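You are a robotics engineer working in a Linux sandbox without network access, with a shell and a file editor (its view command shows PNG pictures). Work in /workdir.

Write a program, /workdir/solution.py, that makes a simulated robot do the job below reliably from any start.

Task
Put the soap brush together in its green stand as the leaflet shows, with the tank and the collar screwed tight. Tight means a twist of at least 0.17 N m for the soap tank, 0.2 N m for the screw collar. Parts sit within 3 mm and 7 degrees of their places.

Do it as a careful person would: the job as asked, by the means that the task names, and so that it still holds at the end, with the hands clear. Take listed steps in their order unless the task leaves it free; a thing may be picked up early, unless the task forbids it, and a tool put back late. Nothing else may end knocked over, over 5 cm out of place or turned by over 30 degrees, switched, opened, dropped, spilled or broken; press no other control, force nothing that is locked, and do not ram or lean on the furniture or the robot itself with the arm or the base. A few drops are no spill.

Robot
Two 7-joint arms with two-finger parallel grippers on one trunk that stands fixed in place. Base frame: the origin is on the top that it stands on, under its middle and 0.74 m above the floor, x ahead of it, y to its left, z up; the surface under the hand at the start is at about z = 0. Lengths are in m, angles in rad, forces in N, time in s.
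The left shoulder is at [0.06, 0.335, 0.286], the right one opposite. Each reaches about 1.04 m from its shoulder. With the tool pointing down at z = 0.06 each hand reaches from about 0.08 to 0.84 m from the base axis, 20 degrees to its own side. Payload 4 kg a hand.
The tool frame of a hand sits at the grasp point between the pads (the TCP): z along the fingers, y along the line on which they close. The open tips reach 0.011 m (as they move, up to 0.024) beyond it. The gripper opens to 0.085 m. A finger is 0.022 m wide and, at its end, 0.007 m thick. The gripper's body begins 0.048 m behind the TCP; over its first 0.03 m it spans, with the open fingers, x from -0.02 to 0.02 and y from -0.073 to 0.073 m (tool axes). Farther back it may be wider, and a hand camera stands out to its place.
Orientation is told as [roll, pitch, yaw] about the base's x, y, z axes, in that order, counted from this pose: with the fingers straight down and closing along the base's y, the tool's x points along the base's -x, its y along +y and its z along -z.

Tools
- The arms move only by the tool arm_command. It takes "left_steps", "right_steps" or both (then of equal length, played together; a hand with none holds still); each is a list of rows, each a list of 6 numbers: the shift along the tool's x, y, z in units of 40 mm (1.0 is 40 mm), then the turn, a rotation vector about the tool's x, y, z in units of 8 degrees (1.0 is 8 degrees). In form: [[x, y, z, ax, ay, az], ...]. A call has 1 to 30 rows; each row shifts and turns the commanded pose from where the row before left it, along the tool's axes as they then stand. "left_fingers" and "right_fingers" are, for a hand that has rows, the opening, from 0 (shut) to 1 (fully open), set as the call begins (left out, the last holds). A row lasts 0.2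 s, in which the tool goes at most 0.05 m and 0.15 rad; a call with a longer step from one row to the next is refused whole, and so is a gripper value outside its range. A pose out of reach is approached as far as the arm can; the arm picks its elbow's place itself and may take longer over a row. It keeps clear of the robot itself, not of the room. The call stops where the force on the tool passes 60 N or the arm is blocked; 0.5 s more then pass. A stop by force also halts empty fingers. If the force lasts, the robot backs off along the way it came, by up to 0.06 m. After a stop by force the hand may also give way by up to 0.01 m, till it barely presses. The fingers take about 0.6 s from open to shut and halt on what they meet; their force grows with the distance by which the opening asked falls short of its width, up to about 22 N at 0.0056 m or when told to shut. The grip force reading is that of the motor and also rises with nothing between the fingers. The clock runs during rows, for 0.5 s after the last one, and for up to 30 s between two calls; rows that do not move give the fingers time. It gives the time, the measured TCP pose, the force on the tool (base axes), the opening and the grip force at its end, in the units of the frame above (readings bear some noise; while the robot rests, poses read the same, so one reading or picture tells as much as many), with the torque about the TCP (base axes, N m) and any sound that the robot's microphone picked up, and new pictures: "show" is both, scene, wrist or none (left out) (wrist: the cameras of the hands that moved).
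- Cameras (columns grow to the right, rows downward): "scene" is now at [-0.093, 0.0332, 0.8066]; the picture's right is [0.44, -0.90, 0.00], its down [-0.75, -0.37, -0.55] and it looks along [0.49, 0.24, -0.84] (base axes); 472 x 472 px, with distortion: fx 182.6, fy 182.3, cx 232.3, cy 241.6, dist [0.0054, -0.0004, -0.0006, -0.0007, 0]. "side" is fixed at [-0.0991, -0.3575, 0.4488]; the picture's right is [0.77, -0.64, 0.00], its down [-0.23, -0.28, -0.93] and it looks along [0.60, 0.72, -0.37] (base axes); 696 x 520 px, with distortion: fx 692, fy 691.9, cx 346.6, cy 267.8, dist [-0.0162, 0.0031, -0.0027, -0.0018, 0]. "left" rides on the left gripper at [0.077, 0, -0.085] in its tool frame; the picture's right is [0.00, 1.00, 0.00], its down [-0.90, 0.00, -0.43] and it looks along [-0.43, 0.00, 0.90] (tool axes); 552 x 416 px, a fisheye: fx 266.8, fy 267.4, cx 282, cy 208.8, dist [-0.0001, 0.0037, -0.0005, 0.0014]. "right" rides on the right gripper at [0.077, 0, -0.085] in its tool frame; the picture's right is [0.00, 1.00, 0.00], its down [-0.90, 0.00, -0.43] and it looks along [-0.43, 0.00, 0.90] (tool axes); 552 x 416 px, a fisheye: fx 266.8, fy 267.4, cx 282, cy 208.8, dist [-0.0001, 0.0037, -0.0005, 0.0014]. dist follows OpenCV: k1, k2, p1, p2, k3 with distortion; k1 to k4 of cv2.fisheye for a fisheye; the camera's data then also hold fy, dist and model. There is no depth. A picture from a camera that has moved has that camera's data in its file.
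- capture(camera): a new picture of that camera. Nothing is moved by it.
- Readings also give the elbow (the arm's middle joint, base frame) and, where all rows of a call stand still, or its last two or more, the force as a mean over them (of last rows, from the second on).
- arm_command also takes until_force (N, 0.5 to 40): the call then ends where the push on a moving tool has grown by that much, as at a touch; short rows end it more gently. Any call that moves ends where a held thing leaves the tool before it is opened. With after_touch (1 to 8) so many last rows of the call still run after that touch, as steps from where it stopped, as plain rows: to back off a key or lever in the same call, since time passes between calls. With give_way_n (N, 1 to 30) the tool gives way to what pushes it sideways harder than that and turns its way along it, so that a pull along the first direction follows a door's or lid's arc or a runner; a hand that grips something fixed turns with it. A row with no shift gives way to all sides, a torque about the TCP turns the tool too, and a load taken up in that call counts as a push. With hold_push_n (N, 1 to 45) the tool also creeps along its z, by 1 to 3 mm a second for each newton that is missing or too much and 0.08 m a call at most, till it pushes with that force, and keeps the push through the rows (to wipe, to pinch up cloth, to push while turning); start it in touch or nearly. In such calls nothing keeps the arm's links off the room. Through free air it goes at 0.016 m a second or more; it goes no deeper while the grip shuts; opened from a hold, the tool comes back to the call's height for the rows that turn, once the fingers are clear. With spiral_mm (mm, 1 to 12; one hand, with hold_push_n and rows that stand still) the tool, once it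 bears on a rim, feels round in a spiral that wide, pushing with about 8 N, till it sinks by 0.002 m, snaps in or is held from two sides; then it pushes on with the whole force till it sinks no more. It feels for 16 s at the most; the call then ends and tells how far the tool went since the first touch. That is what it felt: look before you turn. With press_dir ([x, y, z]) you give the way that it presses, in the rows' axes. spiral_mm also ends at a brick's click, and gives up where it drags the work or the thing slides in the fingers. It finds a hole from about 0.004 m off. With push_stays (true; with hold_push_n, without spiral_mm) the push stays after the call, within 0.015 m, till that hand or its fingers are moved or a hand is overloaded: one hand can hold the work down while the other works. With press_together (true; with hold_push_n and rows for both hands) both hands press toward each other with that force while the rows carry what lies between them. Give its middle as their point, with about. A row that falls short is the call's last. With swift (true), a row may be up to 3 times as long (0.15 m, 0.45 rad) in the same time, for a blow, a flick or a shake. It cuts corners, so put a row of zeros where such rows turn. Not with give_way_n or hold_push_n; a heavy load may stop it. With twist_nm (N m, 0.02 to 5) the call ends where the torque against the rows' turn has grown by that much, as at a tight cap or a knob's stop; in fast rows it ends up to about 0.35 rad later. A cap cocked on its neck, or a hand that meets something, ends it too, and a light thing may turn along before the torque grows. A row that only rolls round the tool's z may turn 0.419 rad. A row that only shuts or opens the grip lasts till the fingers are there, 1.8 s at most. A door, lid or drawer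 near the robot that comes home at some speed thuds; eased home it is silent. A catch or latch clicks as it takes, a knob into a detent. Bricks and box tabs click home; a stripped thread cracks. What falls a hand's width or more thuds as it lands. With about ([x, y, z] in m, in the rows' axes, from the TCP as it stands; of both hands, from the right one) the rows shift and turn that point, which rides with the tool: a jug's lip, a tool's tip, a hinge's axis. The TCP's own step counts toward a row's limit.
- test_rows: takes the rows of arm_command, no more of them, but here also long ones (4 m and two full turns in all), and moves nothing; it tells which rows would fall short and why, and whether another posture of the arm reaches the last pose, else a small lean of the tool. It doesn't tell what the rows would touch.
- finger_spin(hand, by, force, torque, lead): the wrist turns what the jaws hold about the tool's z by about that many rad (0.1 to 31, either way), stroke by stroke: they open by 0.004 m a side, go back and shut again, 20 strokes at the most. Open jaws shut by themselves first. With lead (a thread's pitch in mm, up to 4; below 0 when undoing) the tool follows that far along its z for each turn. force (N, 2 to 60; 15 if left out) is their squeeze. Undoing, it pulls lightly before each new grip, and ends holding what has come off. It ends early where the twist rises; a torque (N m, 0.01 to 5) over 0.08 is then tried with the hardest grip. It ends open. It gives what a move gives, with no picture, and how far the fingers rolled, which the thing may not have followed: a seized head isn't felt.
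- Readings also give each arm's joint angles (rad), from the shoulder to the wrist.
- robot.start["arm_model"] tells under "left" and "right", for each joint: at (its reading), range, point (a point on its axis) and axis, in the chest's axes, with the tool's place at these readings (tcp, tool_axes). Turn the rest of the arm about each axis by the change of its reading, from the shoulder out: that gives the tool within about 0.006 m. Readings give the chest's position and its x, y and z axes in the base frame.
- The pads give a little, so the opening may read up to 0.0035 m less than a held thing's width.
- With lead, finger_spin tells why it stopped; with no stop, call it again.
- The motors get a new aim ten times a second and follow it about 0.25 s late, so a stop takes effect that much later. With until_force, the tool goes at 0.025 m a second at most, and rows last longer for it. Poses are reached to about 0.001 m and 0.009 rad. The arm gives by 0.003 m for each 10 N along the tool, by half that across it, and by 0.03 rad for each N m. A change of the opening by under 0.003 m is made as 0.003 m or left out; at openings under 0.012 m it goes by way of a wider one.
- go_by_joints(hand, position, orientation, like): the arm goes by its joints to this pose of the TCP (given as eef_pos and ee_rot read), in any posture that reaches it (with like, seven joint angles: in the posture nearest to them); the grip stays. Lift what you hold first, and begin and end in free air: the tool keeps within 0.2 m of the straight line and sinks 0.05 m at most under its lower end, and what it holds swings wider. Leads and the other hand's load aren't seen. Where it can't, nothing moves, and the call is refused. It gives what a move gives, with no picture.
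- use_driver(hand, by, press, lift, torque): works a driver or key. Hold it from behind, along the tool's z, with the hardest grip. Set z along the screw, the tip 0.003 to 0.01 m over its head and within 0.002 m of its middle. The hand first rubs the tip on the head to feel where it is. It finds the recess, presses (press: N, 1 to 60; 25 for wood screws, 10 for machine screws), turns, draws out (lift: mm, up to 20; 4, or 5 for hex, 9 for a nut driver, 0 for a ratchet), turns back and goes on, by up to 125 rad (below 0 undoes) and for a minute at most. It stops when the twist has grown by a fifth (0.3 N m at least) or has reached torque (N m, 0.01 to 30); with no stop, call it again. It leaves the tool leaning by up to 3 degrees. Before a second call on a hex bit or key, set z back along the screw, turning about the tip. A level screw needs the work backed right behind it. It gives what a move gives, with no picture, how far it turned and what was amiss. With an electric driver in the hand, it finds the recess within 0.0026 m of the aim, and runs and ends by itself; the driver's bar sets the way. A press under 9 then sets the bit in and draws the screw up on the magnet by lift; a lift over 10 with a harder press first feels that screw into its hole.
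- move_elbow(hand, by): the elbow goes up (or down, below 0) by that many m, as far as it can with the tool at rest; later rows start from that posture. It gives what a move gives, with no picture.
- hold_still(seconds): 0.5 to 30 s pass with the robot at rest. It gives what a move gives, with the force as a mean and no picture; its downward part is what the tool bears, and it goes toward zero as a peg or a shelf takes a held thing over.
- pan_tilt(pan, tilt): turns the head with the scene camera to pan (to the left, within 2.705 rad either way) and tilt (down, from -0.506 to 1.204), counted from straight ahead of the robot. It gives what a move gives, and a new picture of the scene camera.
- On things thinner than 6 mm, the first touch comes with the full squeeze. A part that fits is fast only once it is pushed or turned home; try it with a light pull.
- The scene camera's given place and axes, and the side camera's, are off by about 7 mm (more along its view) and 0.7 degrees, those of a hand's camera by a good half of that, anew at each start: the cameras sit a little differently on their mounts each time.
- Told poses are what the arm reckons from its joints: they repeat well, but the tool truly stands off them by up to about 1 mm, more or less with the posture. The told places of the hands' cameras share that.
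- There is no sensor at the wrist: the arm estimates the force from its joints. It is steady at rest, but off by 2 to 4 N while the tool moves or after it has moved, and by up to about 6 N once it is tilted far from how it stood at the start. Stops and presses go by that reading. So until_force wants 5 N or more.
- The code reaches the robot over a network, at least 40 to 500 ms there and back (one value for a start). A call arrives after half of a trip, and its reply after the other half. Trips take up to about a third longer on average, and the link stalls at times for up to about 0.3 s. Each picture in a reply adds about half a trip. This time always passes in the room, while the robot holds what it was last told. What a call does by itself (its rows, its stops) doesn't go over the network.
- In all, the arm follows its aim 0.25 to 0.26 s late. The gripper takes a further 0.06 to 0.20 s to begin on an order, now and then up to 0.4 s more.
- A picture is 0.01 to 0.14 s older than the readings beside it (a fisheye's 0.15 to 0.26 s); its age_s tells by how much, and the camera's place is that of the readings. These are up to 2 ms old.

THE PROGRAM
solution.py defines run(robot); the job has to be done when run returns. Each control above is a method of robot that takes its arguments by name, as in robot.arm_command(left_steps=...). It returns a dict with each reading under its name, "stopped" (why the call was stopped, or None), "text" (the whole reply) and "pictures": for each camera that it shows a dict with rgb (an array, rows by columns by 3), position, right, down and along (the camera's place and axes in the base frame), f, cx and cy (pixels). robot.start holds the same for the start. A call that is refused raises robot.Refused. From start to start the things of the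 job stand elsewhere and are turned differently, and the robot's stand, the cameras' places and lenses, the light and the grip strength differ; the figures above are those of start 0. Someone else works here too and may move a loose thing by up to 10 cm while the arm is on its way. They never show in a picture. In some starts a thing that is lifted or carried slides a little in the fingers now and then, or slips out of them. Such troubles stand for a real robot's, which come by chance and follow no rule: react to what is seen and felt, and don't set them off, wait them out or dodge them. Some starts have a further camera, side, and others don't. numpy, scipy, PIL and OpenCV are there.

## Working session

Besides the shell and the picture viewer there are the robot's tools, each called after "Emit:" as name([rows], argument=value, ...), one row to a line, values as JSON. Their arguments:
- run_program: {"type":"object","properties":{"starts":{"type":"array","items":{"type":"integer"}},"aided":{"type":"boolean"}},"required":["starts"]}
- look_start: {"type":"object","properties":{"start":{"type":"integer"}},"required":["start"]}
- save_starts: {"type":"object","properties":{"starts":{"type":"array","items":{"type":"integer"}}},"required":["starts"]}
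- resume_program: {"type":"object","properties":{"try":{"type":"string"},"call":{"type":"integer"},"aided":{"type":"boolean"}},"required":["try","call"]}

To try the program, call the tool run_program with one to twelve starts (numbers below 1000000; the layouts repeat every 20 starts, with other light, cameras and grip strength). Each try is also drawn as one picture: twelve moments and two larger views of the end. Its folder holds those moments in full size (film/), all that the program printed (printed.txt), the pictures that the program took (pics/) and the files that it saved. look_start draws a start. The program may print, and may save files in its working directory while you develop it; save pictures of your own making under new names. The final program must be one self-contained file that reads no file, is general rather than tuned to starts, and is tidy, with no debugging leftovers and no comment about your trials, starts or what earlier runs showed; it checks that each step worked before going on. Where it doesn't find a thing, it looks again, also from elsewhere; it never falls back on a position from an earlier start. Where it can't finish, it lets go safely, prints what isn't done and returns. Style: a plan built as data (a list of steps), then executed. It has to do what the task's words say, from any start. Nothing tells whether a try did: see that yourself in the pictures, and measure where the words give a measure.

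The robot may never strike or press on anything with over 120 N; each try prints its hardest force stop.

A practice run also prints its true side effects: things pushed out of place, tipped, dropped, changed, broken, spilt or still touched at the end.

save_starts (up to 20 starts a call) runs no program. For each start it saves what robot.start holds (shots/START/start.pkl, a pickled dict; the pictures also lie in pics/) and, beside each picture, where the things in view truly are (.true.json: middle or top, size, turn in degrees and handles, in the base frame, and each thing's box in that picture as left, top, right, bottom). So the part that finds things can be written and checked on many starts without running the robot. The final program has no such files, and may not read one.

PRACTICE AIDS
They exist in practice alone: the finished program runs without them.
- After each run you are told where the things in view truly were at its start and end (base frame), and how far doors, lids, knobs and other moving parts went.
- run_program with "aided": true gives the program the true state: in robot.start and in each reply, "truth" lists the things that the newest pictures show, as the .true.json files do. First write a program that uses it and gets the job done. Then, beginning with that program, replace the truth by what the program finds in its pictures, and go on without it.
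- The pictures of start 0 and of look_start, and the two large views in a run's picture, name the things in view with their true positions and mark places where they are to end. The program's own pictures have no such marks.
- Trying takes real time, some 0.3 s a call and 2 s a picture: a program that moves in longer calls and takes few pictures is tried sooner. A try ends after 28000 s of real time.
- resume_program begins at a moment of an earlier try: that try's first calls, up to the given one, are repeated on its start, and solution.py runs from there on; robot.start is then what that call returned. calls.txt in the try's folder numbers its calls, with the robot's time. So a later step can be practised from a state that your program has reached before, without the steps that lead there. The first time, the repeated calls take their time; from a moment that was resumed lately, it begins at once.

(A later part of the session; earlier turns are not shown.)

```bash
cd /workdir; cat > show.py <<'E'
import json,glob,pickle,numpy as np
names=["brush stand","bristle head","soap valve","pump spring","pump piston","pump button","soap tank","screw collar","leaflet"]
allnames={}
for s in range(20):
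    T={}
    for f in glob.glob(f'shots/{s}/pics/*.true.json'):
        for t in json.load(open(f))['things']: T[t['name']]=t
    d=pickle.load(open(f'shots/{s}/start.pkl','rb'))
    print('START',s,list(d['pictures']),d['left_eef_pos'],d['right_eef_pos'],d['left_ee_rot'],d['right_ee_rot'],d['head pan, tilt'],d['chest position'])
    for n in names:
        t=T.get(n)
        print('   ',n,t and (t['centre'],t['size'],t['yaw'],t['tilt'],t['foot_top_z']))
    print('    other:',[(n,T[n]['centre'][:2]) for n in T if n not in names])
E
python3 show.py
```

```text
START 0 ['scene', 'right', 'left', 'side'] [0.3698, 0.4732, 0.3204] [0.3718, 0.0569, 0.2898] [0.0, 0.0, 0.0] [0.002, 0.0, 0.0] [0.461, 0.988] [-0.0002, -0.0, 0.2858]
    brush stand ([0.35, 0.363, 0.011], [0.076, 0.076, 0.022], 145.0, 0, [0.0, 0.022])
    bristle head ([0.213, 0.323, 0.019], [0.054, 0.054, 0.038], 25.0, 0, [0.0, 0.038])
    soap valve ([0.331, 0.054, 0.013], [0.015, 0.015, 0.025], -149.0, 0, [0.0, 0.025])
    pump spring ([0.197, 0.191, 0.013], [0.014, 0.014, 0.026], 69.0, 0, [0.0, 0.026])
    pump piston ([0.44, 0.313, 0.014], [0.019, 0.019, 0.028], -111.0, 0, [0.0, 0.028])
    pump button ([0.383, 0.204, 0.01], [0.033, 0.033, 0.02], 48.0, 0, [0.0, 0.02])
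    soap tank ([0.409, 0.106, 0.026], [0.052, 0.052, 0.052], -127.0, 0, [0.0, 0.052])
    screw collar ([0.305, 0.244, 0.007], [0.044, 0.044, 0.014], -36.0, 0, [0.0, 0.014])
    leaflet ([0.612, 0.195, 0.133], [0.42, 0.193, 0.265], -88.0, 0, [0.0, 0.265])
    other: [('caddy divider', [0.328, -0.143]), ('salami slice', [0.329, 0.56]), ('olive slice', [0.411, 0.56]), ('plate hoop', [0.328, -0.173]), ('serving board', [0.429, 0.56]), ('pesto dip', [0.534, 0.525]), ('garlic dip', [0.494, 0.595])]
START 1 ['scene', 'right', 'left', 'side'] [0.4765, 0.2613, 0.2935] [0.4451, -0.1135, 0.2579] [0.002, -0.004, -0.002] [0.0, 0.0, 0.002] [0.113, 1.119] [-0.0, -0.0, 0.2859]
    brush stand ([0.356, 0.03, 0.011], [0.076, 0.076, 0.022], 89.0, 0, [0.0, 0.022])
    bristle head ([0.363, 0.286, 0.019], [0.054, 0.054, 0.038], 152.0, 0, [0.0, 0.038])
    soap valve ([0.434, 0.127, 0.013], [0.015, 0.015, 0.025], -74.0, 0, [0.0, 0.025])
    pump spring ([0.233, 0.137, 0.013], [0.014, 0.014, 0.026], -22.0, 0, [0.0, 0.026])
    pump piston ([0.391, 0.127, 0.014], [0.019, 0.019, 0.028], 34.0, 0, [0.0, 0.028])
    pump button ([0.264, 0.062, 0.01], [0.033, 0.033, 0.02], -56.0, 0, [0.0, 0.02])
    soap tank ([0.199, -0.014, 0.026], [0.052, 0.052, 0.052], 46.0, 0, [0.0, 0.052])
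    screw collar ([0.397, -0.071, 0.007], [0.044, 0.044, 0.014], -70.0, 0, [0.0, 0.014])
    leaflet ([0.611, 0.09, 0.133], [0.42, 0.193, 0.265], -89.0, 0, [0.0, 0.265])
    other: [('caddy divider', [0.328, -0.193]), ('plate hoop', [0.328, -0.313]), ('short rail', [0.51, -0.285])]
START 2 ['scene', 'right', 'left', 'side'] [0.3976, 0.4851, 0.2855] [0.375, 0.0308, 0.2958] [0.0, 0.0, 0.0] [0.0, 0.0, 0.0] [0.408, 1.124] [0.0, 0.0001, 0.2857]
    brush stand ([0.22, 0.286, 0.011], [0.076, 0.076, 0.022], 130.0, 0, [0.0, 0.022])
    bristle head ([0.313, 0.113, 0.019], [0.054, 0.054, 0.038], 70.0, 0, [0.0, 0.038])
    soap valve ([0.326, 0.222, 0.013], [0.015, 0.015, 0.025], 168.0, 0, [0.0, 0.025])
    pump spring ([0.458, 0.253, 0.013], [0.014, 0.014, 0.026], 158.0, 0, [0.0, 0.026])
    pump piston ([0.358, 0.029, 0.014], [0.019, 0.019, 0.028], 142.0, 0, [0.0, 0.028])
    pump button ([0.228, 0.045, 0.01], [0.033, 0.033, 0.02], 50.0, 0, [0.0, 0.02])
    soap tank ([0.418, 0.143, 0.026], [0.052, 0.052, 0.052], -173.0, 0, [0.0, 0.052])
    screw collar ([0.245, -0.106, 0.007], [0.044, 0.044, 0.014], -90.0, 0, [0.0, 0.014])
    leaflet ([0.633, 0.114, 0.133], [0.42, 0.193, 0.265], -90.0, 0, [0.0, 0.265])
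    other: [('olive slice', [0.411, 0.51]), ('salami slice', [0.329, 0.51]), ('serving board', [0.429, 0.51]), ('garlic dip', [0.494, 0.545]), ('pesto dip', [0.534, 0.475]), ('caddy divider', [0.328, -0.193]), ('plate hoop', [0.328, -0.223])]
START 3 ['scene', 'right', 'left', 'side'] [0.3827, 0.4621, 0.3256] [0.3751, 0.027, 0.2744] [0.0, 0.001, 0.0] [0.0, 0.0, 0.0] [0.162, 0.92] [0.0001, -0.0001, 0.2858]
    brush stand ([0.364, 0.137, 0.011], [0.076, 0.076, 0.022], 129.0, 0, [0.0, 0.022])
    bristle head ([0.482, 0.302, 0.019], [0.054, 0.054, 0.038], 69.0, 0, [0.0, 0.038])
    soap valve ([0.367, 0.303, 0.013], [0.015, 0.015, 0.025], -83.0, 0, [0.0, 0.025])
    pump spring ([0.269, 0.08, 0.013], [0.014, 0.014, 0.026], -114.0, 0, [0.0, 0.026])
    pump piston ([0.243, 0.19, 0.014], [0.019, 0.019, 0.028], -60.0, 0, [0.0, 0.028])
    pump button ([0.443, -0.129, 0.01], [0.033, 0.033, 0.02], -62.0, 0, [0.0, 0.02])
    soap tank ([0.271, 0.006, 0.026], [0.052, 0.052, 0.052], 73.0, 0, [0.0, 0.052])
    screw collar ([0.491, 0.196, 0.007], [0.044, 0.044, 0.014], 78.0, 0, [0.0, 0.014])
    leaflet ([0.637, 0.11, 0.133], [0.42, 0.193, 0.265], -90.0, 0, [0.0, 0.265])
    other: [('caddy divider', [0.328, -0.193]), ('olive slice', [0.411, 0.51]), ('salami slice', [0.329, 0.51]), ('serving board', [0.429, 0.51]), ('plate hoop', [0.328, -0.223]), ('garlic dip', [0.494, 0.545]), ('pesto dip', [0.534, 0.475])]
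START 4 ['scene', 'right', 'left', 'side'] [0.4263, 0.62, 0.2604] [0.3714, 0.0588, 0.2967] [0.0, 0.0, 0.0] [0.0, 0.0, 0.0] [0.565, 1.201] [0.0, 0.0002, 0.2857]
    brush stand ([0.27, 0.118, 0.011], [0.076, 0.076, 0.022], 27.0, 0, [0.0, 0.022])
    bristle head ([0.379, 0.408, 0.019], [0.054, 0.054, 0.038], 62.0, 0, [0.0, 0.038])
    soap valve ([0.221, 0.345, 0.013], [0.015, 0.015, 0.025], -18.0, 0, [0.0, 0.025])
    pump spring ([0.156, 0.234, 0.013], [0.014, 0.014, 0.026], 108.0, 0, [0.0, 0.026])
    pump piston ([0.319, 0.243, 0.014], [0.019, 0.019, 0.028], 102.0, 0, [0.0, 0.028])
    pump button ([0.361, 0.135, 0.01], [0.033, 0.033, 0.02], -84.0, 0, [0.0, 0.02])
    soap tank ([0.381, 0.275, 0.026], [0.052, 0.052, 0.052], 74.0, 0, [0.0, 0.052])
    screw collar ([0.465, 0.099, 0.007], [0.044, 0.044, 0.014], 15.0, 0, [0.0, 0.014])
    leaflet None
    other: [('olive slice', [0.411, 0.61]), ('garlic dip', [0.494, 0.645]), ('serving board', [0.429, 0.61]), ('salami slice', [0.329, 0.61]), ('pesto dip', [0.534, 0.575]), ('caddy divider', [0.328, -0.093]), ('plate hoop', [0.328, -0.153])]
START 5 ['scene', 'right', 'left', 'side'] [0.4655, 0.4584, 0.3265] [0.3751, -0.0263, 0.3183] [0.002, 0.002, 0.0] [0.0, 0.0, -0.002] [0.016, 1.121] [-0.0001, 0.0001, 0.2857]
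    brush stand ([0.194, 0.067, 0.011], [0.076, 0.076, 0.022], -75.0, 0, [0.0, 0.022])
    bristle head ([0.332, 0.272, 0.019], [0.054, 0.054, 0.038], 37.0, 0, [0.0, 0.038])
    soap valve ([0.206, 0.195, 0.013], [0.015, 0.015, 0.025], 69.0, 0, [0.0, 0.025])
    pump spring ([0.376, 0.148, 0.013], [0.014, 0.014, 0.026], 133.0, 0, [0.0, 0.026])
    pump piston ([0.507, 0.273, 0.014], [0.019, 0.019, 0.028], 105.0, 0, [0.0, 0.028])
    pump button ([0.475, 0.173, 0.01], [0.033, 0.033, 0.02], -105.0, 0, [0.0, 0.02])
    soap tank ([0.272, -0.083, 0.026], [0.052, 0.052, 0.052], -35.0, 0, [0.0, 0.052])
    screw collar ([0.284, 0.16, 0.007], [0.044, 0.044, 0.014], -135.0, 0, [0.0, 0.014])
    leaflet None
    other: [('caddy divider', [0.328, -0.193]), ('pesto dip', [0.534, 0.475]), ('garlic dip', [0.494, 0.545]), ('olive slice', [0.411, 0.51]), ('plate hoop', [0.328, -0.253]), ('serving board', [0.429, 0.51]), ('salami slice', [0.329, 0.51])]
START 6 ['scene', 'right', 'left', 'side'] [0.4473, 0.6053, 0.2477] [0.3761, 0.0147, 0.315] [0.0, 0.0, 0.0] [0.0, 0.001, -0.002] [0.267, 1.047] [0.0001, -0.0001, 0.2858]
    brush stand ([0.376, 0.261, 0.011], [0.076, 0.076, 0.022], -146.0, 0, [0.0, 0.022])
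    bristle head ([0.384, 0.135, 0.019], [0.054, 0.054, 0.038], 70.0, 0, [0.0, 0.038])
    soap valve ([0.547, 0.413, 0.013], [0.015, 0.015, 0.025], 152.0, 0, [0.0, 0.025])
    pump spring ([0.262, 0.09, 0.013], [0.014, 0.014, 0.026], -19.0, 0, [0.0, 0.026])
    pump piston ([0.32, 0.063, 0.014], [0.019, 0.019, 0.028], 144.0, 0, [0.0, 0.028])
    pump button ([0.4, 0.048, 0.01], [0.033, 0.033, 0.02], 111.0, 0, [0.0, 0.02])
    soap tank ([0.15, 0.225, 0.026], [0.052, 0.052, 0.052], 86.0, 0, [0.0, 0.052])
    screw collar ([0.252, 0.27, 0.007], [0.044, 0.044, 0.014], 9.0, 0, [0.0, 0.014])
    leaflet None
    other: [('garlic dip', [0.494, 0.595]), ('olive slice', [0.411, 0.56]), ('serving board', [0.429, 0.56]), ('pesto dip', [0.534, 0.525]), ('salami slice', [0.329, 0.56]), ('caddy divider', [0.328, -0.143]), ('plate hoop', [0.328, -0.203])]
START 7 ['scene', 'right', 'left', 'side'] [0.4623, 0.4342, 0.3049] [0.3754, -0.0305, 0.2926] [0.002, -0.002, 0.0] [0.0, 0.0, 0.0] [0.291, 1.114] [0.0, -0.0, 0.2857]
    brush stand ([0.151, 0.018, 0.011], [0.076, 0.076, 0.022], -176.0, 0, [0.0, 0.022])
    bristle head ([0.362, 0.094, 0.019], [0.054, 0.054, 0.038], 46.0, 0, [0.0, 0.038])
    soap valve ([0.322, 0.285, 0.013], [0.015, 0.015, 0.025], -150.0, 0, [0.0, 0.025])
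    pump spring ([0.448, 0.138, 0.013], [0.014, 0.014, 0.026], -73.0, 0, [0.0, 0.026])
    pump piston ([0.36, 0.258, 0.014], [0.019, 0.019, 0.028], -84.0, 0, [0.0, 0.028])
    pump button ([0.277, -0.026, 0.01], [0.033, 0.033, 0.02], 101.0, 0, [0.0, 0.02])
    soap tank ([0.416, -0.012, 0.026], [0.052, 0.052, 0.052], -8.0, 0, [0.0, 0.052])
    screw collar ([0.368, 0.187, 0.007], [0.044, 0.044, 0.014], -66.0, 0, [0.0, 0.014])
    leaflet ([0.599, 0.064, 0.133], [0.42, 0.193, 0.265], -84.0, 0, [0.0, 0.265])
    other: [('caddy divider', [0.328, -0.193]), ('pesto dip', [0.534, 0.475]), ('olive slice', [0.411, 0.51]), ('plate hoop', [0.328, -0.253]), ('garlic dip', [0.494, 0.545]), ('serving board', [0.429, 0.51])]
START 8 ['scene', 'right', 'left', 'side'] [0.4588, 0.5962, 0.2517] [0.3754, 0.0223, 0.3428] [0.0, 0.0, 0.0] [0.0, 0.0, 0.0] [0.553, 1.021] [-0.0001, 0.0, 0.2858]
    brush stand ([0.163, 0.209, 0.011], [0.076, 0.076, 0.022], -77.0, 0, [0.0, 0.022])
    bristle head ([0.371, 0.43, 0.019], [0.054, 0.054, 0.038], -171.0, 0, [0.0, 0.038])
    soap valve ([0.364, 0.199, 0.013], [0.015, 0.015, 0.025], 85.0, 0, [0.0, 0.025])
    pump spring ([0.467, 0.287, 0.013], [0.014, 0.014, 0.026], 158.0, 0, [0.0, 0.026])
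    pump piston ([0.433, 0.375, 0.014], [0.019, 0.019, 0.028], 70.0, 0, [0.0, 0.028])
    pump button ([0.19, 0.106, 0.01], [0.033, 0.033, 0.02], -101.0, 0, [0.0, 0.02])
    soap tank ([0.326, 0.063, 0.026], [0.052, 0.052, 0.052], 82.0, 0, [0.0, 0.052])
    screw collar ([0.443, 0.142, 0.007], [0.044, 0.044, 0.014], 162.0, 0, [0.0, 0.014])
    leaflet None
    other: [('garlic dip', [0.494, 0.645]), ('olive slice', [0.411, 0.61]), ('pesto dip', [0.534, 0.575]), ('serving board', [0.429, 0.61]), ('salami slice', [0.329, 0.61]), ('caddy divider', [0.328, -0.093]), ('plate hoop', [0.328, -0.153])]
START 9 ['scene', 'right', 'left', 'side'] [0.4678, 0.5891, 0.2427] [0.3761, 0.0077, 0.2437] [0.0, 0.0, 0.0] [0.0, 0.0, 0.0] [0.206, 0.963] [-0.0003, 0.0001, 0.2858]
    brush stand ([0.414, 0.328, 0.011], [0.076, 0.076, 0.022], -69.0, 0, [0.0, 0.022])
    bristle head ([0.395, 0.111, 0.019], [0.054, 0.054, 0.038], -11.0, 0, [0.0, 0.038])
    soap valve ([0.404, 0.04, 0.013], [0.015, 0.015, 0.025], -152.0, 0, [0.0, 0.025])
    pump spring ([0.146, 0.204, 0.013], [0.014, 0.014, 0.026], 0.0, 0, [0.0, 0.026])
    pump piston ([0.203, 0.141, 0.014], [0.019, 0.019, 0.028], -123.0, 0, [0.0, 0.028])
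    pump button ([0.405, 0.192, 0.01], [0.033, 0.033, 0.02], -43.0, 0, [0.0, 0.02])
    soap tank ([0.276, -0.021, 0.026], [0.052, 0.052, 0.052], -45.0, 0, [0.0, 0.052])
    screw collar ([0.315, 0.117, 0.007], [0.044, 0.044, 0.014], 80.0, 0, [0.0, 0.014])
    leaflet None
    other: [('garlic dip', [0.494, 0.595]), ('caddy divider', [0.328, -0.143]), ('olive slice', [0.411, 0.56]), ('pesto dip', [0.534, 0.525]), ('serving board', [0.429, 0.56]), ('plate hoop', [0.328, -0.203]), ('salami slice', [0.329, 0.56])]
START 10 ['scene', 'right', 'left', 'side'] [0.4393, 0.3204, 0.3009] [0.4528, -0.0811, 0.339] [0.0, 0.0, 0.0] [0.0, 0.0, 0.0] [0.112, 1.086] [-0.0, -0.0002, 0.2857]
    brush stand ([0.13, 0.03, 0.011], [0.076, 0.076, 0.022], -154.0, 0, [0.0, 0.022])
    bristle head ([0.416, 0.122, 0.019], [0.054, 0.054, 0.038], -32.0, 0, [0.0, 0.038])
    soap valve ([0.456, 0.221, 0.013], [0.015, 0.015, 0.025], 148.0, 0, [0.0, 0.025])
    pump spring ([0.476, 0.071, 0.013], [0.014, 0.014, 0.026], -177.0, 0, [0.0, 0.026])
    pump piston ([0.355, -0.059, 0.014], [0.019, 0.019, 0.028], 76.0, 0, [0.0, 0.028])
    pump button ([0.428, -0.018, 0.01], [0.033, 0.033, 0.02], -179.0, 0, [0.0, 0.02])
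    soap tank ([0.273, -0.045, 0.026], [0.052, 0.052, 0.052], 156.0, 0, [0.0, 0.052])
    screw collar ([0.247, 0.115, 0.007], [0.044, 0.044, 0.014], -80.0, 0, [0.0, 0.014])
    leaflet ([0.637, 0.11, 0.133], [0.42, 0.193, 0.265], -90.0, 0, [0.0, 0.265])
    other: [('caddy divider', [0.328, -0.193]), ('pesto dip', [0.534, 0.475]), ('plate hoop', [0.328, -0.253]), ('olive slice', [0.411, 0.51]), ('serving board', [0.429, 0.51]), ('salami slice', [0.329, 0.51])]
START 11 ['scene', 'right', 'left', 'side'] [0.5038, 0.5831, 0.2429] [0.3765, 0.0106, 0.2533] [0.0, -0.002, 0.002] [0.0, -0.002, 0.002] [0.33, 1.166] [-0.0001, 0.0002, 0.2857]
    brush stand ([0.186, 0.262, 0.011], [0.076, 0.076, 0.022], -2.0, 0, [0.0, 0.022])
    bristle head ([0.352, 0.142, 0.019], [0.054, 0.054, 0.038], 164.0, 0, [0.0, 0.038])
    soap valve ([0.324, 0.269, 0.013], [0.015, 0.015, 0.025], -87.0, 0, [0.0, 0.025])
    pump spring ([0.505, 0.048, 0.013], [0.014, 0.014, 0.026], 150.0, 0, [0.0, 0.026])
    pump piston ([0.394, 0.067, 0.014], [0.019, 0.019, 0.028], -107.0, 0, [0.0, 0.028])
    pump button ([0.273, -0.024, 0.01], [0.033, 0.033, 0.02], -122.0, 0, [0.0, 0.02])
    soap tank ([0.18, 0.042, 0.026], [0.052, 0.052, 0.052], 142.0, 0, [0.0, 0.052])
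    screw collar ([0.463, 0.238, 0.007], [0.044, 0.044, 0.014], -36.0, 0, [0.0, 0.014])
    leaflet ([0.637, 0.11, 0.133], [0.42, 0.193, 0.265], -90.0, 0, [0.0, 0.265])
    other: [('garlic dip', [0.494, 0.545]), ('pesto dip', [0.534, 0.475]), ('olive slice', [0.411, 0.51]), ('serving board', [0.429, 0.51]), ('caddy divider', [0.328, -0.193]), ('salami slice', [0.329, 0.51]), ('plate hoop', [0.328, -0.223])]
START 12 ['scene', 'right', 'left', 'side'] [0.3928, 0.4257, 0.3128] [0.3753, 0.0222, 0.3109] [-0.004, -0.002, 0.002] [0.0, 0.0, 0.0] [0.319, 1.089] [0.0, 0.0, 0.2859]
    brush stand ([0.244, 0.165, 0.011], [0.076, 0.076, 0.022], 25.0, 0, [0.0, 0.022])
    bristle head ([0.316, 0.287, 0.019], [0.054, 0.054, 0.038], 166.0, 0, [0.0, 0.038])
    soap valve ([0.249, 0.356, 0.013], [0.015, 0.015, 0.025], 57.0, 0, [0.0, 0.025])
    pump spring ([0.383, 0.276, 0.013], [0.014, 0.014, 0.026], 40.0, 0, [0.0, 0.026])
    pump piston ([0.429, 0.277, 0.014], [0.019, 0.019, 0.028], -151.0, 0, [0.0, 0.028])
    pump button ([0.085, 0.22, 0.01], [0.033, 0.033, 0.02], -93.0, 0, [0.0, 0.02])
    soap tank ([0.331, 0.041, 0.026], [0.052, 0.052, 0.052], 174.0, 0, [0.0, 0.052])
    screw collar ([0.359, -0.033, 0.007], [0.044, 0.044, 0.014], -17.0, 0, [0.0, 0.014])
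    leaflet ([0.578, 0.226, 0.133], [0.42, 0.193, 0.265], -92.0, 0, [0.0, 0.265])
    other: [('caddy divider', [0.278, -0.093]), ('plate hoop', [0.278, -0.213]), ('pesto dip', [0.484, 0.575]), ('olive slice', [0.361, 0.61])]
START 13 ['scene', 'right', 'left', 'side'] [0.3984, 0.5908, 0.3481] [0.3725, 0.0527, 0.2759] [0.0, -0.002, 0.0] [-0.002, 0.002, -0.002] [0.513, 0.902] [-0.0002, 0.0, 0.2856]
    brush stand ([0.465, 0.295, 0.011], [0.076, 0.076, 0.022], -95.0, 0, [0.0, 0.022])
    bristle head ([0.36, 0.255, 0.019], [0.054, 0.054, 0.038], 49.0, 0, [0.0, 0.038])
    soap valve ([0.285, 0.233, 0.013], [0.015, 0.015, 0.025], 62.0, 0, [0.0, 0.025])
    pump spring ([0.34, 0.066, 0.013], [0.014, 0.014, 0.026], -41.0, 0, [0.0, 0.026])
    pump piston ([0.223, -0.031, 0.014], [0.019, 0.019, 0.028], -30.0, 0, [0.0, 0.028])
    pump button ([0.369, -0.049, 0.01], [0.033, 0.033, 0.02], 137.0, 0, [0.0, 0.02])
    soap tank ([0.255, 0.122, 0.026], [0.052, 0.052, 0.052], 71.0, 0, [0.0, 0.052])
    screw collar ([0.343, 0.136, 0.007], [0.044, 0.044, 0.014], 90.0, 0, [0.0, 0.014])
    leaflet ([0.637, 0.11, 0.133], [0.42, 0.193, 0.265], -90.0, 0, [0.0, 0.265])
    other: [('caddy divider', [0.328, -0.193]), ('olive slice', [0.411, 0.51]), ('garlic dip', [0.494, 0.545]), ('salami slice', [0.329, 0.51]), ('plate hoop', [0.328, -0.223]), ('serving board', [0.429, 0.51]), ('pesto dip', [0.534, 0.475])]
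START 14 ['scene', 'right', 'left', 'side'] [0.4605, 0.4821, 0.2414] [0.3762, -0.0042, 0.3456] [0.0, 0.0, 0.0] [0.0, 0.0, 0.0] [0.016, 1.096] [0.0, 0.0, 0.2859]
    brush stand ([0.217, 0.182, 0.011], [0.076, 0.076, 0.022], -4.0, 0, [0.0, 0.022])
    bristle head ([0.231, 0.081, 0.019], [0.054, 0.054, 0.038], -161.0, 0, [0.0, 0.038])
    soap valve ([0.443, 0.158, 0.013], [0.015, 0.015, 0.025], -15.0, 0, [0.0, 0.025])
    pump spring ([0.299, 0.255, 0.013], [0.014, 0.014, 0.026], 177.0, 0, [0.0, 0.026])
    pump piston ([0.337, -0.033, 0.014], [0.019, 0.019, 0.028], -105.0, 0, [0.0, 0.028])
    pump button ([0.3, 0.203, 0.01], [0.033, 0.033, 0.02], 115.0, 0, [0.0, 0.02])
    soap tank ([0.402, 0.092, 0.026], [0.052, 0.052, 0.052], -11.0, 0, [0.0, 0.052])
    screw collar ([0.216, -0.107, 0.007], [0.044, 0.044, 0.014], 157.0, 0, [0.0, 0.014])
    leaflet ([0.574, 0.126, 0.133], [0.42, 0.193, 0.265], -90.0, 0, [0.0, 0.265])
    other: [('pesto dip', [0.484, 0.475]), ('garlic dip', [0.444, 0.545]), ('olive slice', [0.361, 0.51]), ('serving board', [0.379, 0.51]), ('salami slice', [0.279, 0.51]), ('caddy divider', [0.278, -0.193]), ('plate hoop', [0.278, -0.223])]
START 15 ['scene', 'right', 'left', 'side'] [0.4625, 0.2864, 0.275] [0.4519, -0.0858, 0.3132] [-0.001, -0.002, 0.0] [0.0, 0.0, 0.0] [0.134, 1.049] [0.0001, 0.0, 0.2857]
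    brush stand ([0.337, -0.042, 0.011], [0.076, 0.076, 0.022], -22.0, 0, [0.0, 0.022])
    bristle head ([0.296, 0.29, 0.019], [0.054, 0.054, 0.038], 111.0, 0, [0.0, 0.038])
    soap valve ([0.454, 0.18, 0.013], [0.015, 0.015, 0.025], -134.0, 0, [0.0, 0.025])
    pump spring ([0.508, 0.182, 0.013], [0.014, 0.014, 0.026], 73.0, 0, [0.0, 0.026])
    pump piston ([0.288, 0.21, 0.014], [0.019, 0.019, 0.028], -166.0, 0, [0.0, 0.028])
    pump button ([0.364, 0.168, 0.01], [0.033, 0.033, 0.02], 179.0, 0, [0.0, 0.02])
    soap tank ([0.367, 0.102, 0.026], [0.052, 0.052, 0.052], -18.0, 0, [0.0, 0.052])
    screw collar ([0.238, 0.057, 0.007], [0.044, 0.044, 0.014], -11.0, 0, [0.0, 0.014])
    leaflet ([0.637, 0.11, 0.133], [0.42, 0.193, 0.265], -90.0, 0, [0.0, 0.265])
    other: [('caddy divider', [0.328, -0.193]), ('plate hoop', [0.328, -0.283]), ('pesto dip', [0.534, 0.475]), ('olive slice', [0.411, 0.51]), ('serving board', [0.429, 0.51])]
START 16 ['scene', 'right', 'left', 'side'] [0.4698, 0.4473, 0.2914] [0.3749, -0.026, 0.2665] [0.0, 0.0, 0.002] [0.0, 0.002, 0.0] [0.045, 1.059] [0.0, 0.0, 0.2859]
    brush stand ([0.428, 0.189, 0.011], [0.076, 0.076, 0.022], -76.0, 0, [0.0, 0.022])
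    bristle head ([0.276, 0.151, 0.019], [0.054, 0.054, 0.038], -173.0, 0, [0.0, 0.038])
    soap valve ([0.338, 0.299, 0.013], [0.015, 0.015, 0.025], -56.0, 0, [0.0, 0.025])
    pump spring ([0.311, 0.094, 0.013], [0.014, 0.014, 0.026], -35.0, 0, [0.0, 0.026])
    pump piston ([0.391, 0.057, 0.014], [0.019, 0.019, 0.028], -125.0, 0, [0.0, 0.028])
    pump button ([0.29, 0.031, 0.01], [0.033, 0.033, 0.02], 69.0, 0, [0.0, 0.02])
    soap tank ([0.217, -0.028, 0.026], [0.052, 0.052, 0.052], 97.0, 0, [0.0, 0.052])
    screw collar ([0.476, 0.032, 0.007], [0.044, 0.044, 0.014], -117.0, 0, [0.0, 0.014])
    leaflet None
    other: [('caddy divider', [0.328, -0.193]), ('pesto dip', [0.534, 0.475]), ('olive slice', [0.411, 0.51]), ('garlic dip', [0.494, 0.545]), ('plate hoop', [0.328, -0.253]), ('serving board', [0.429, 0.51]), ('salami slice', [0.329, 0.51])]
START 17 ['scene', 'right', 'left', 'side'] [0.3795, 0.2598, 0.3461] [0.3663, -0.0844, 0.3484] [0.0, 0.0, 0.002] [0.0, 0.0, 0.0] [0.3, 0.888] [-0.0001, -0.0002, 0.2859]
    brush stand ([0.462, 0.207, 0.011], [0.076, 0.076, 0.022], -2.0, 0, [0.0, 0.022])
    bristle head ([0.275, 0.308, 0.019], [0.054, 0.054, 0.038], 91.0, 0, [0.0, 0.038])
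    soap valve ([0.329, 0.091, 0.013], [0.015, 0.015, 0.025], 39.0, 0, [0.0, 0.025])
    pump spring ([0.275, 0.016, 0.013], [0.014, 0.014, 0.026], 145.0, 0, [0.0, 0.026])
    pump piston ([0.41, 0.077, 0.014], [0.019, 0.019, 0.028], 50.0, 0, [0.0, 0.028])
    pump button ([0.339, -0.124, 0.01], [0.033, 0.033, 0.02], 47.0, 0, [0.0, 0.02])
    soap tank ([0.398, -0.01, 0.026], [0.052, 0.052, 0.052], -85.0, 0, [0.0, 0.052])
    screw collar ([0.483, 0.121, 0.007], [0.044, 0.044, 0.014], -79.0, 0, [0.0, 0.014])
    leaflet None
    other: [('caddy divider', [0.328, -0.193]), ('plate hoop', [0.328, -0.343]), ('hoop holder', [0.328, -0.283]), ('drain bung', [0.226, -0.22])]
START 18 ['scene', 'right', 'left', 'side'] [0.4709, 0.4142, 0.2671] [0.375, -0.0312, 0.3465] [0.0, -0.001, 0.0] [0.0, 0.0, 0.0] [0.51, 1.14] [0.0001, -0.0001, 0.2857]
    brush stand ([0.119, 0.077, 0.011], [0.076, 0.076, 0.022], 180.0, 0, [0.0, 0.022])
    bristle head ([0.453, 0.317, 0.019], [0.054, 0.054, 0.038], -66.0, 0, [0.0, 0.038])
    soap valve ([0.309, 0.189, 0.013], [0.015, 0.015, 0.025], 85.0, 0, [0.0, 0.025])
    pump spring ([0.427, 0.191, 0.013], [0.014, 0.014, 0.026], 118.0, 0, [0.0, 0.026])
    pump piston ([0.294, -0.034, 0.014], [0.019, 0.019, 0.028], 89.0, 0, [0.0, 0.028])
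    pump button ([0.41, 0.019, 0.01], [0.033, 0.033, 0.02], -78.0, 0, [0.0, 0.02])
    soap tank ([0.299, 0.063, 0.026], [0.052, 0.052, 0.052], 176.0, 0, [0.0, 0.052])
    screw collar ([0.318, 0.244, 0.007], [0.044, 0.044, 0.014], -89.0, 0, [0.0, 0.014])
    leaflet None
    other: [('pesto dip', [0.534, 0.475]), ('olive slice', [0.411, 0.51]), ('garlic dip', [0.494, 0.545]), ('serving board', [0.429, 0.51]), ('salami slice', [0.329, 0.51]), ('caddy divider', [0.328, -0.193]), ('plate hoop', [0.328, -0.253])]
START 19 ['scene', 'right', 'left', 'side'] [0.4286, 0.6183, 0.2611] [0.3755, 0.019, 0.2604] [-0.002, 0.002, 0.0] [0.0, 0.001, 0.0] [0.257, 1.033] [-0.0, -0.0, 0.2858]
    brush stand ([0.285, 0.287, 0.011], [0.076, 0.076, 0.022], -47.0, 0, [0.0, 0.022])
    bristle head ([0.339, -0.02, 0.019], [0.054, 0.054, 0.038], 76.0, 0, [0.0, 0.038])
    soap valve ([0.482, 0.168, 0.013], [0.015, 0.015, 0.025], 7.0, 0, [0.0, 0.025])
    pump spring ([0.482, 0.036, 0.013], [0.014, 0.014, 0.026], 110.0, 0, [0.0, 0.026])
    pump piston ([0.354, 0.145, 0.014], [0.019, 0.019, 0.028], 39.0, 0, [0.0, 0.028])
    pump button ([0.417, 0.249, 0.01], [0.033, 0.033, 0.02], -18.0, 0, [0.0, 0.02])
    soap tank ([0.283, 0.158, 0.026], [0.052, 0.052, 0.052], 16.0, 0, [0.0, 0.052])
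    screw collar ([0.433, 0.093, 0.007], [0.044, 0.044, 0.014], -88.0, 0, [0.0, 0.014])
    leaflet ([0.637, 0.11, 0.133], [0.42, 0.193, 0.265], -90.0, 0, [0.0, 0.265])
    other: [('garlic dip', [0.494, 0.545]), ('olive slice', [0.411, 0.51]), ('serving board', [0.429, 0.51]), ('caddy divider', [0.328, -0.193]), ('salami slice', [0.329, 0.51]), ('pesto dip', [0.534, 0.475]), ('plate hoop', [0.328, -0.223])]
```

```bash
cd /workdir; mkdir -p v; cat > mont.py <<'E'
import sys,cv2,numpy as np
def mont(files,out,cols,scale=1.0,rot=False,labels=None):
    ims=[]
    for i,f in enumerate(files):
        im=cv2.imread(f) if isinstance(f,str) else f
        if rot: im=im[::-1,::-1].copy()
        im=cv2.resize(im,None,fx=scale,fy=scale,interpolation=cv2.INTER_CUBIC if scale>1 else cv2.INTER_AREA)
        if labels: cv2.putText(im,str(labels[i]),(5,18),0,0.6,(0,255,255),2)
        ims.append(im)
    h=max(i.shape[0] for i in ims); w=max(i.shape[1] for i in ims)
    rows=(len(ims)+cols-1)//cols
    M=np.zeros((rows*h,cols*w,3),np.uint8)
    for k,im in enumerate(ims):
        M[k//cols*h:k//cols*h+im.shape[0],k%cols*w:k%cols*w+im.shape[1]]=im
    cv2.imwrite(out,M)
E
python3 -c "
from mont import *
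mont([f'shots/{s}/pics/000_side.png' for s in range(0,9)],'v/a.png',3,0.9,labels=range(9))
mont([f'shots/{s}/pics/000_right.png' for s in range(0,12)],'v/b.png',4,0.9,labels=range(12))
"
```

```text
(no output)
```

View /workdir/v/a.png

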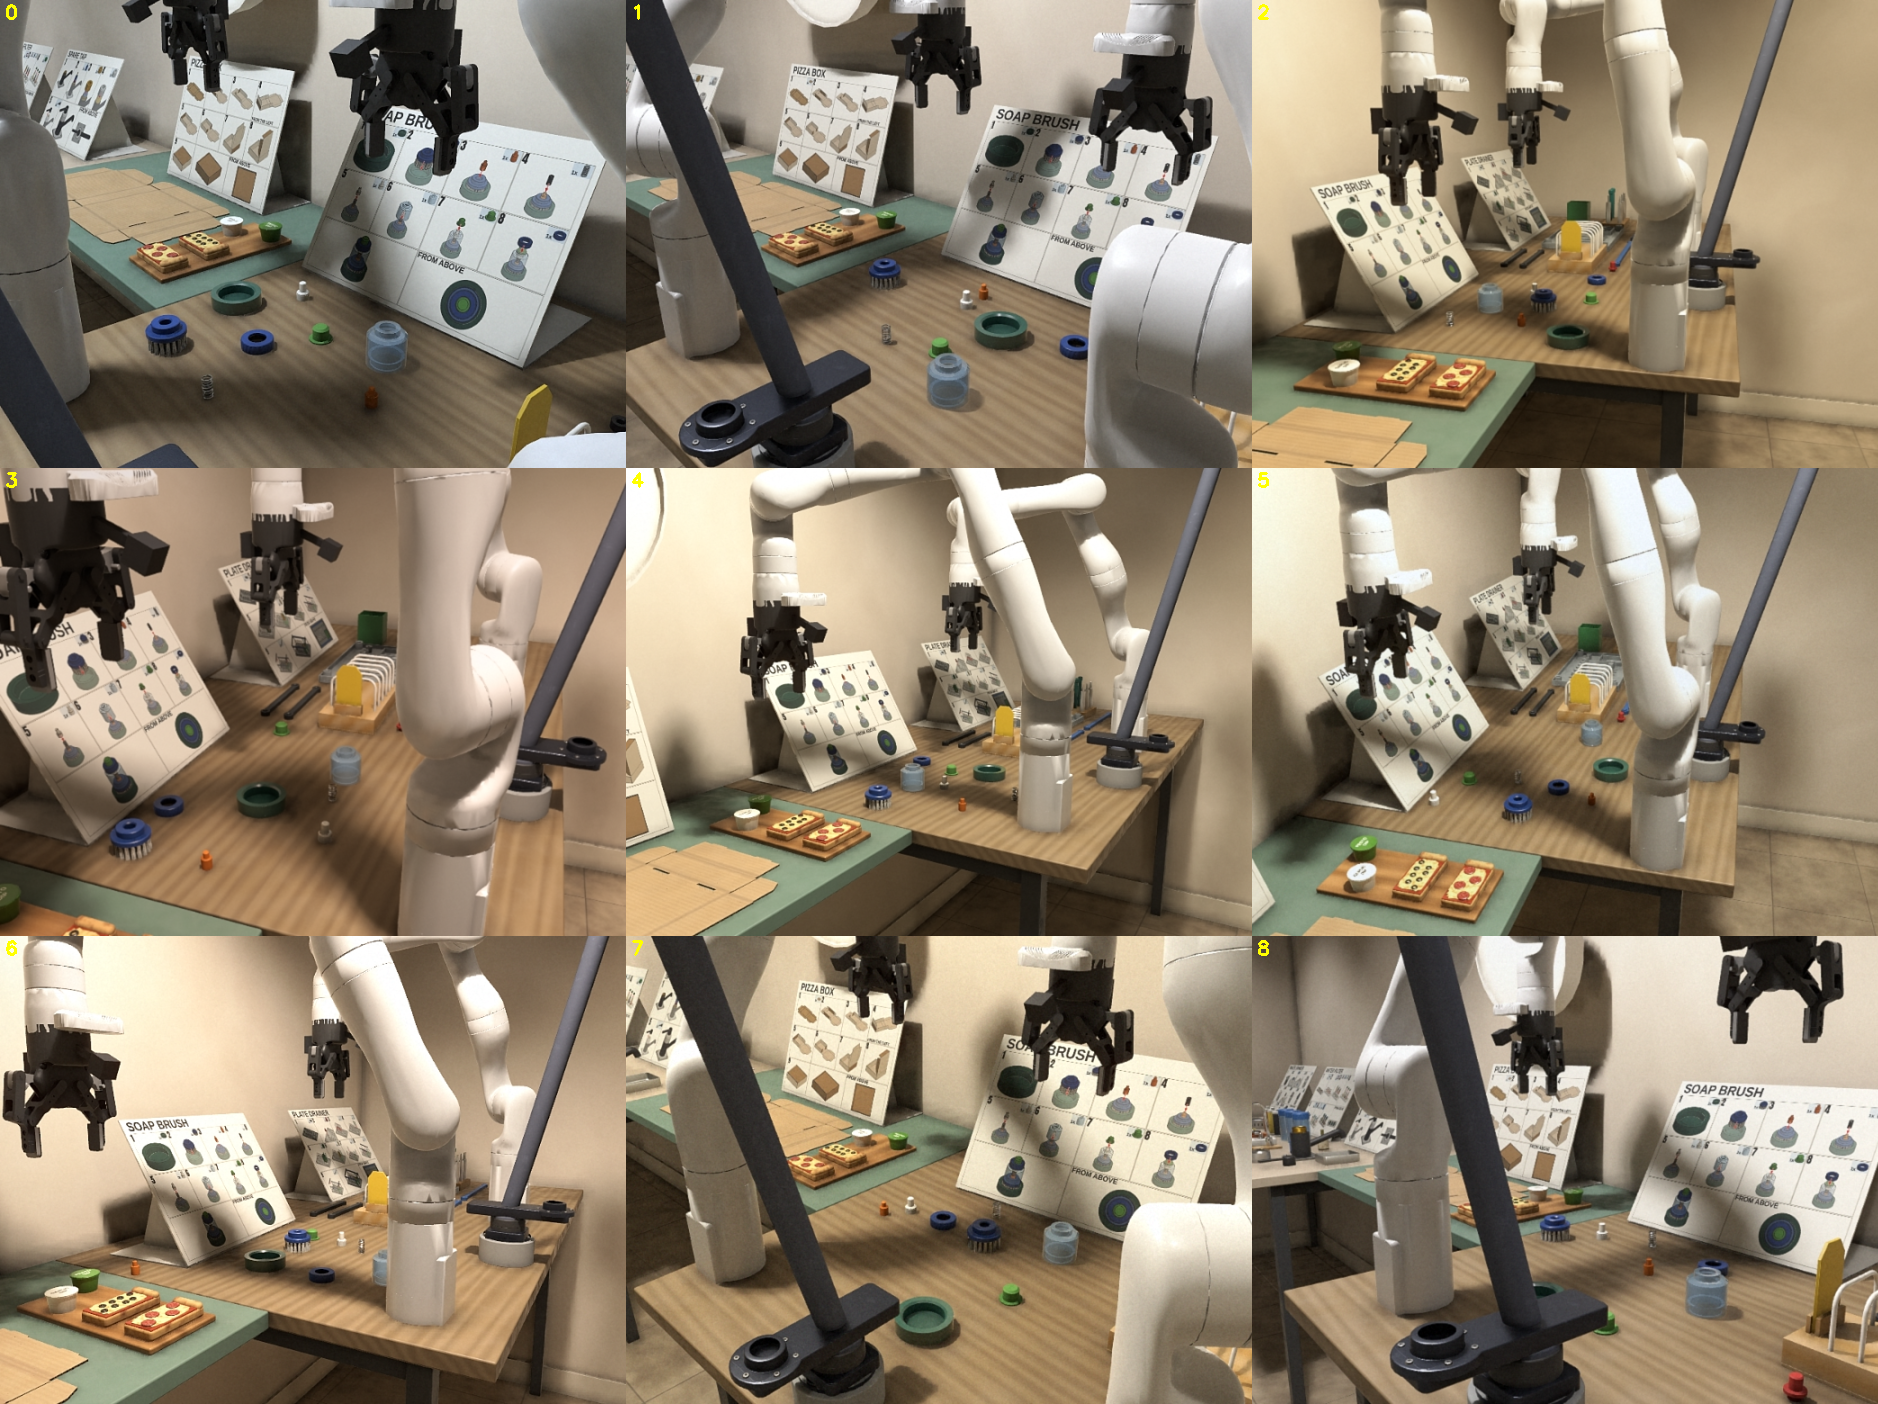

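View /workdir/v/b.png

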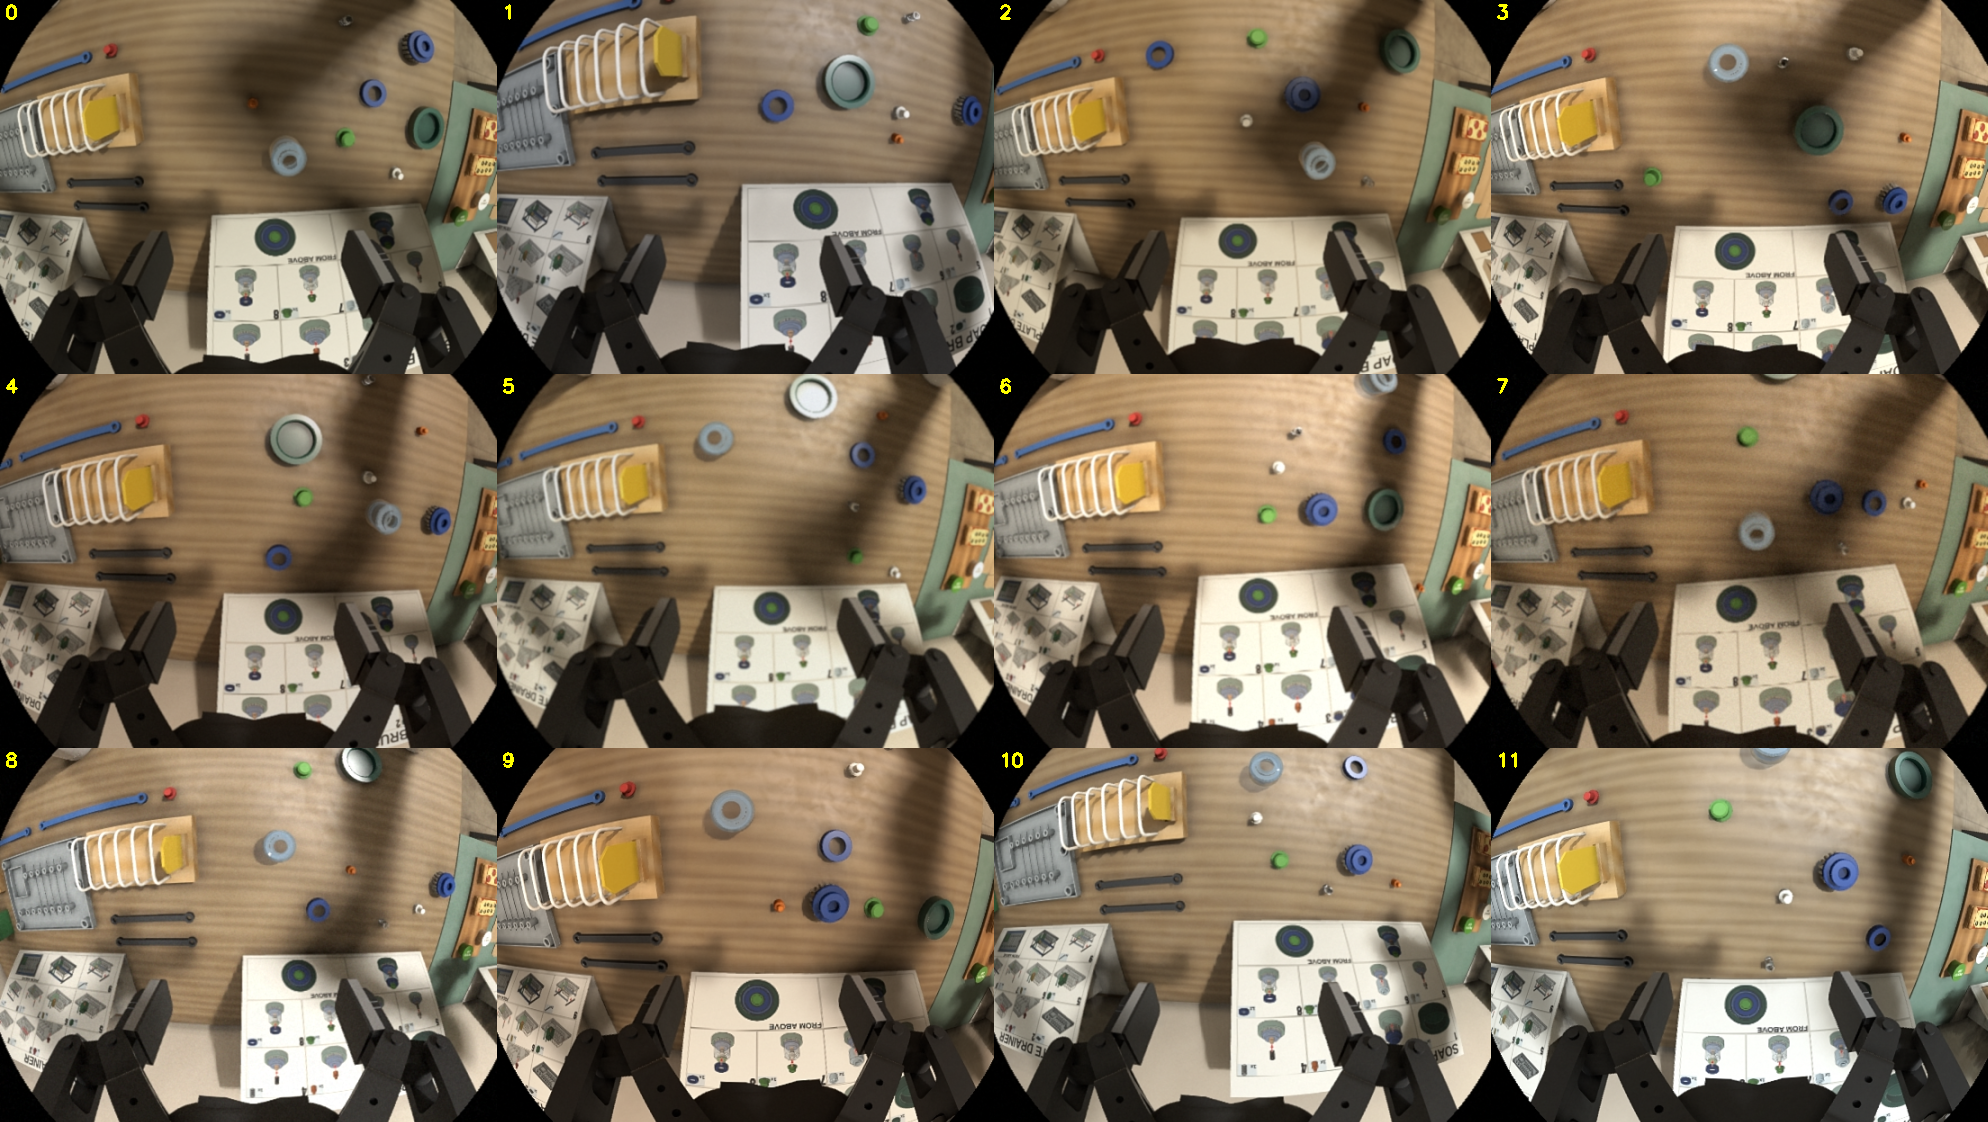

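```bash
cd /workdir; python3 -c "
from mont import *
mont([f'shots/{s}/pics/000_side.png' for s in range(9,20)],'v/a.png',4,0.7,labels=range(9,20))
im=cv2.imread('shots/0/pics/000_side.png')
cv2.imwrite('v/b.png',cv2.resize(im[110:450,140:680],None,fx=3.4,fy=3.4,interpolation=cv2.INTER_CUBIC))
"
```

```text
(no output)
```

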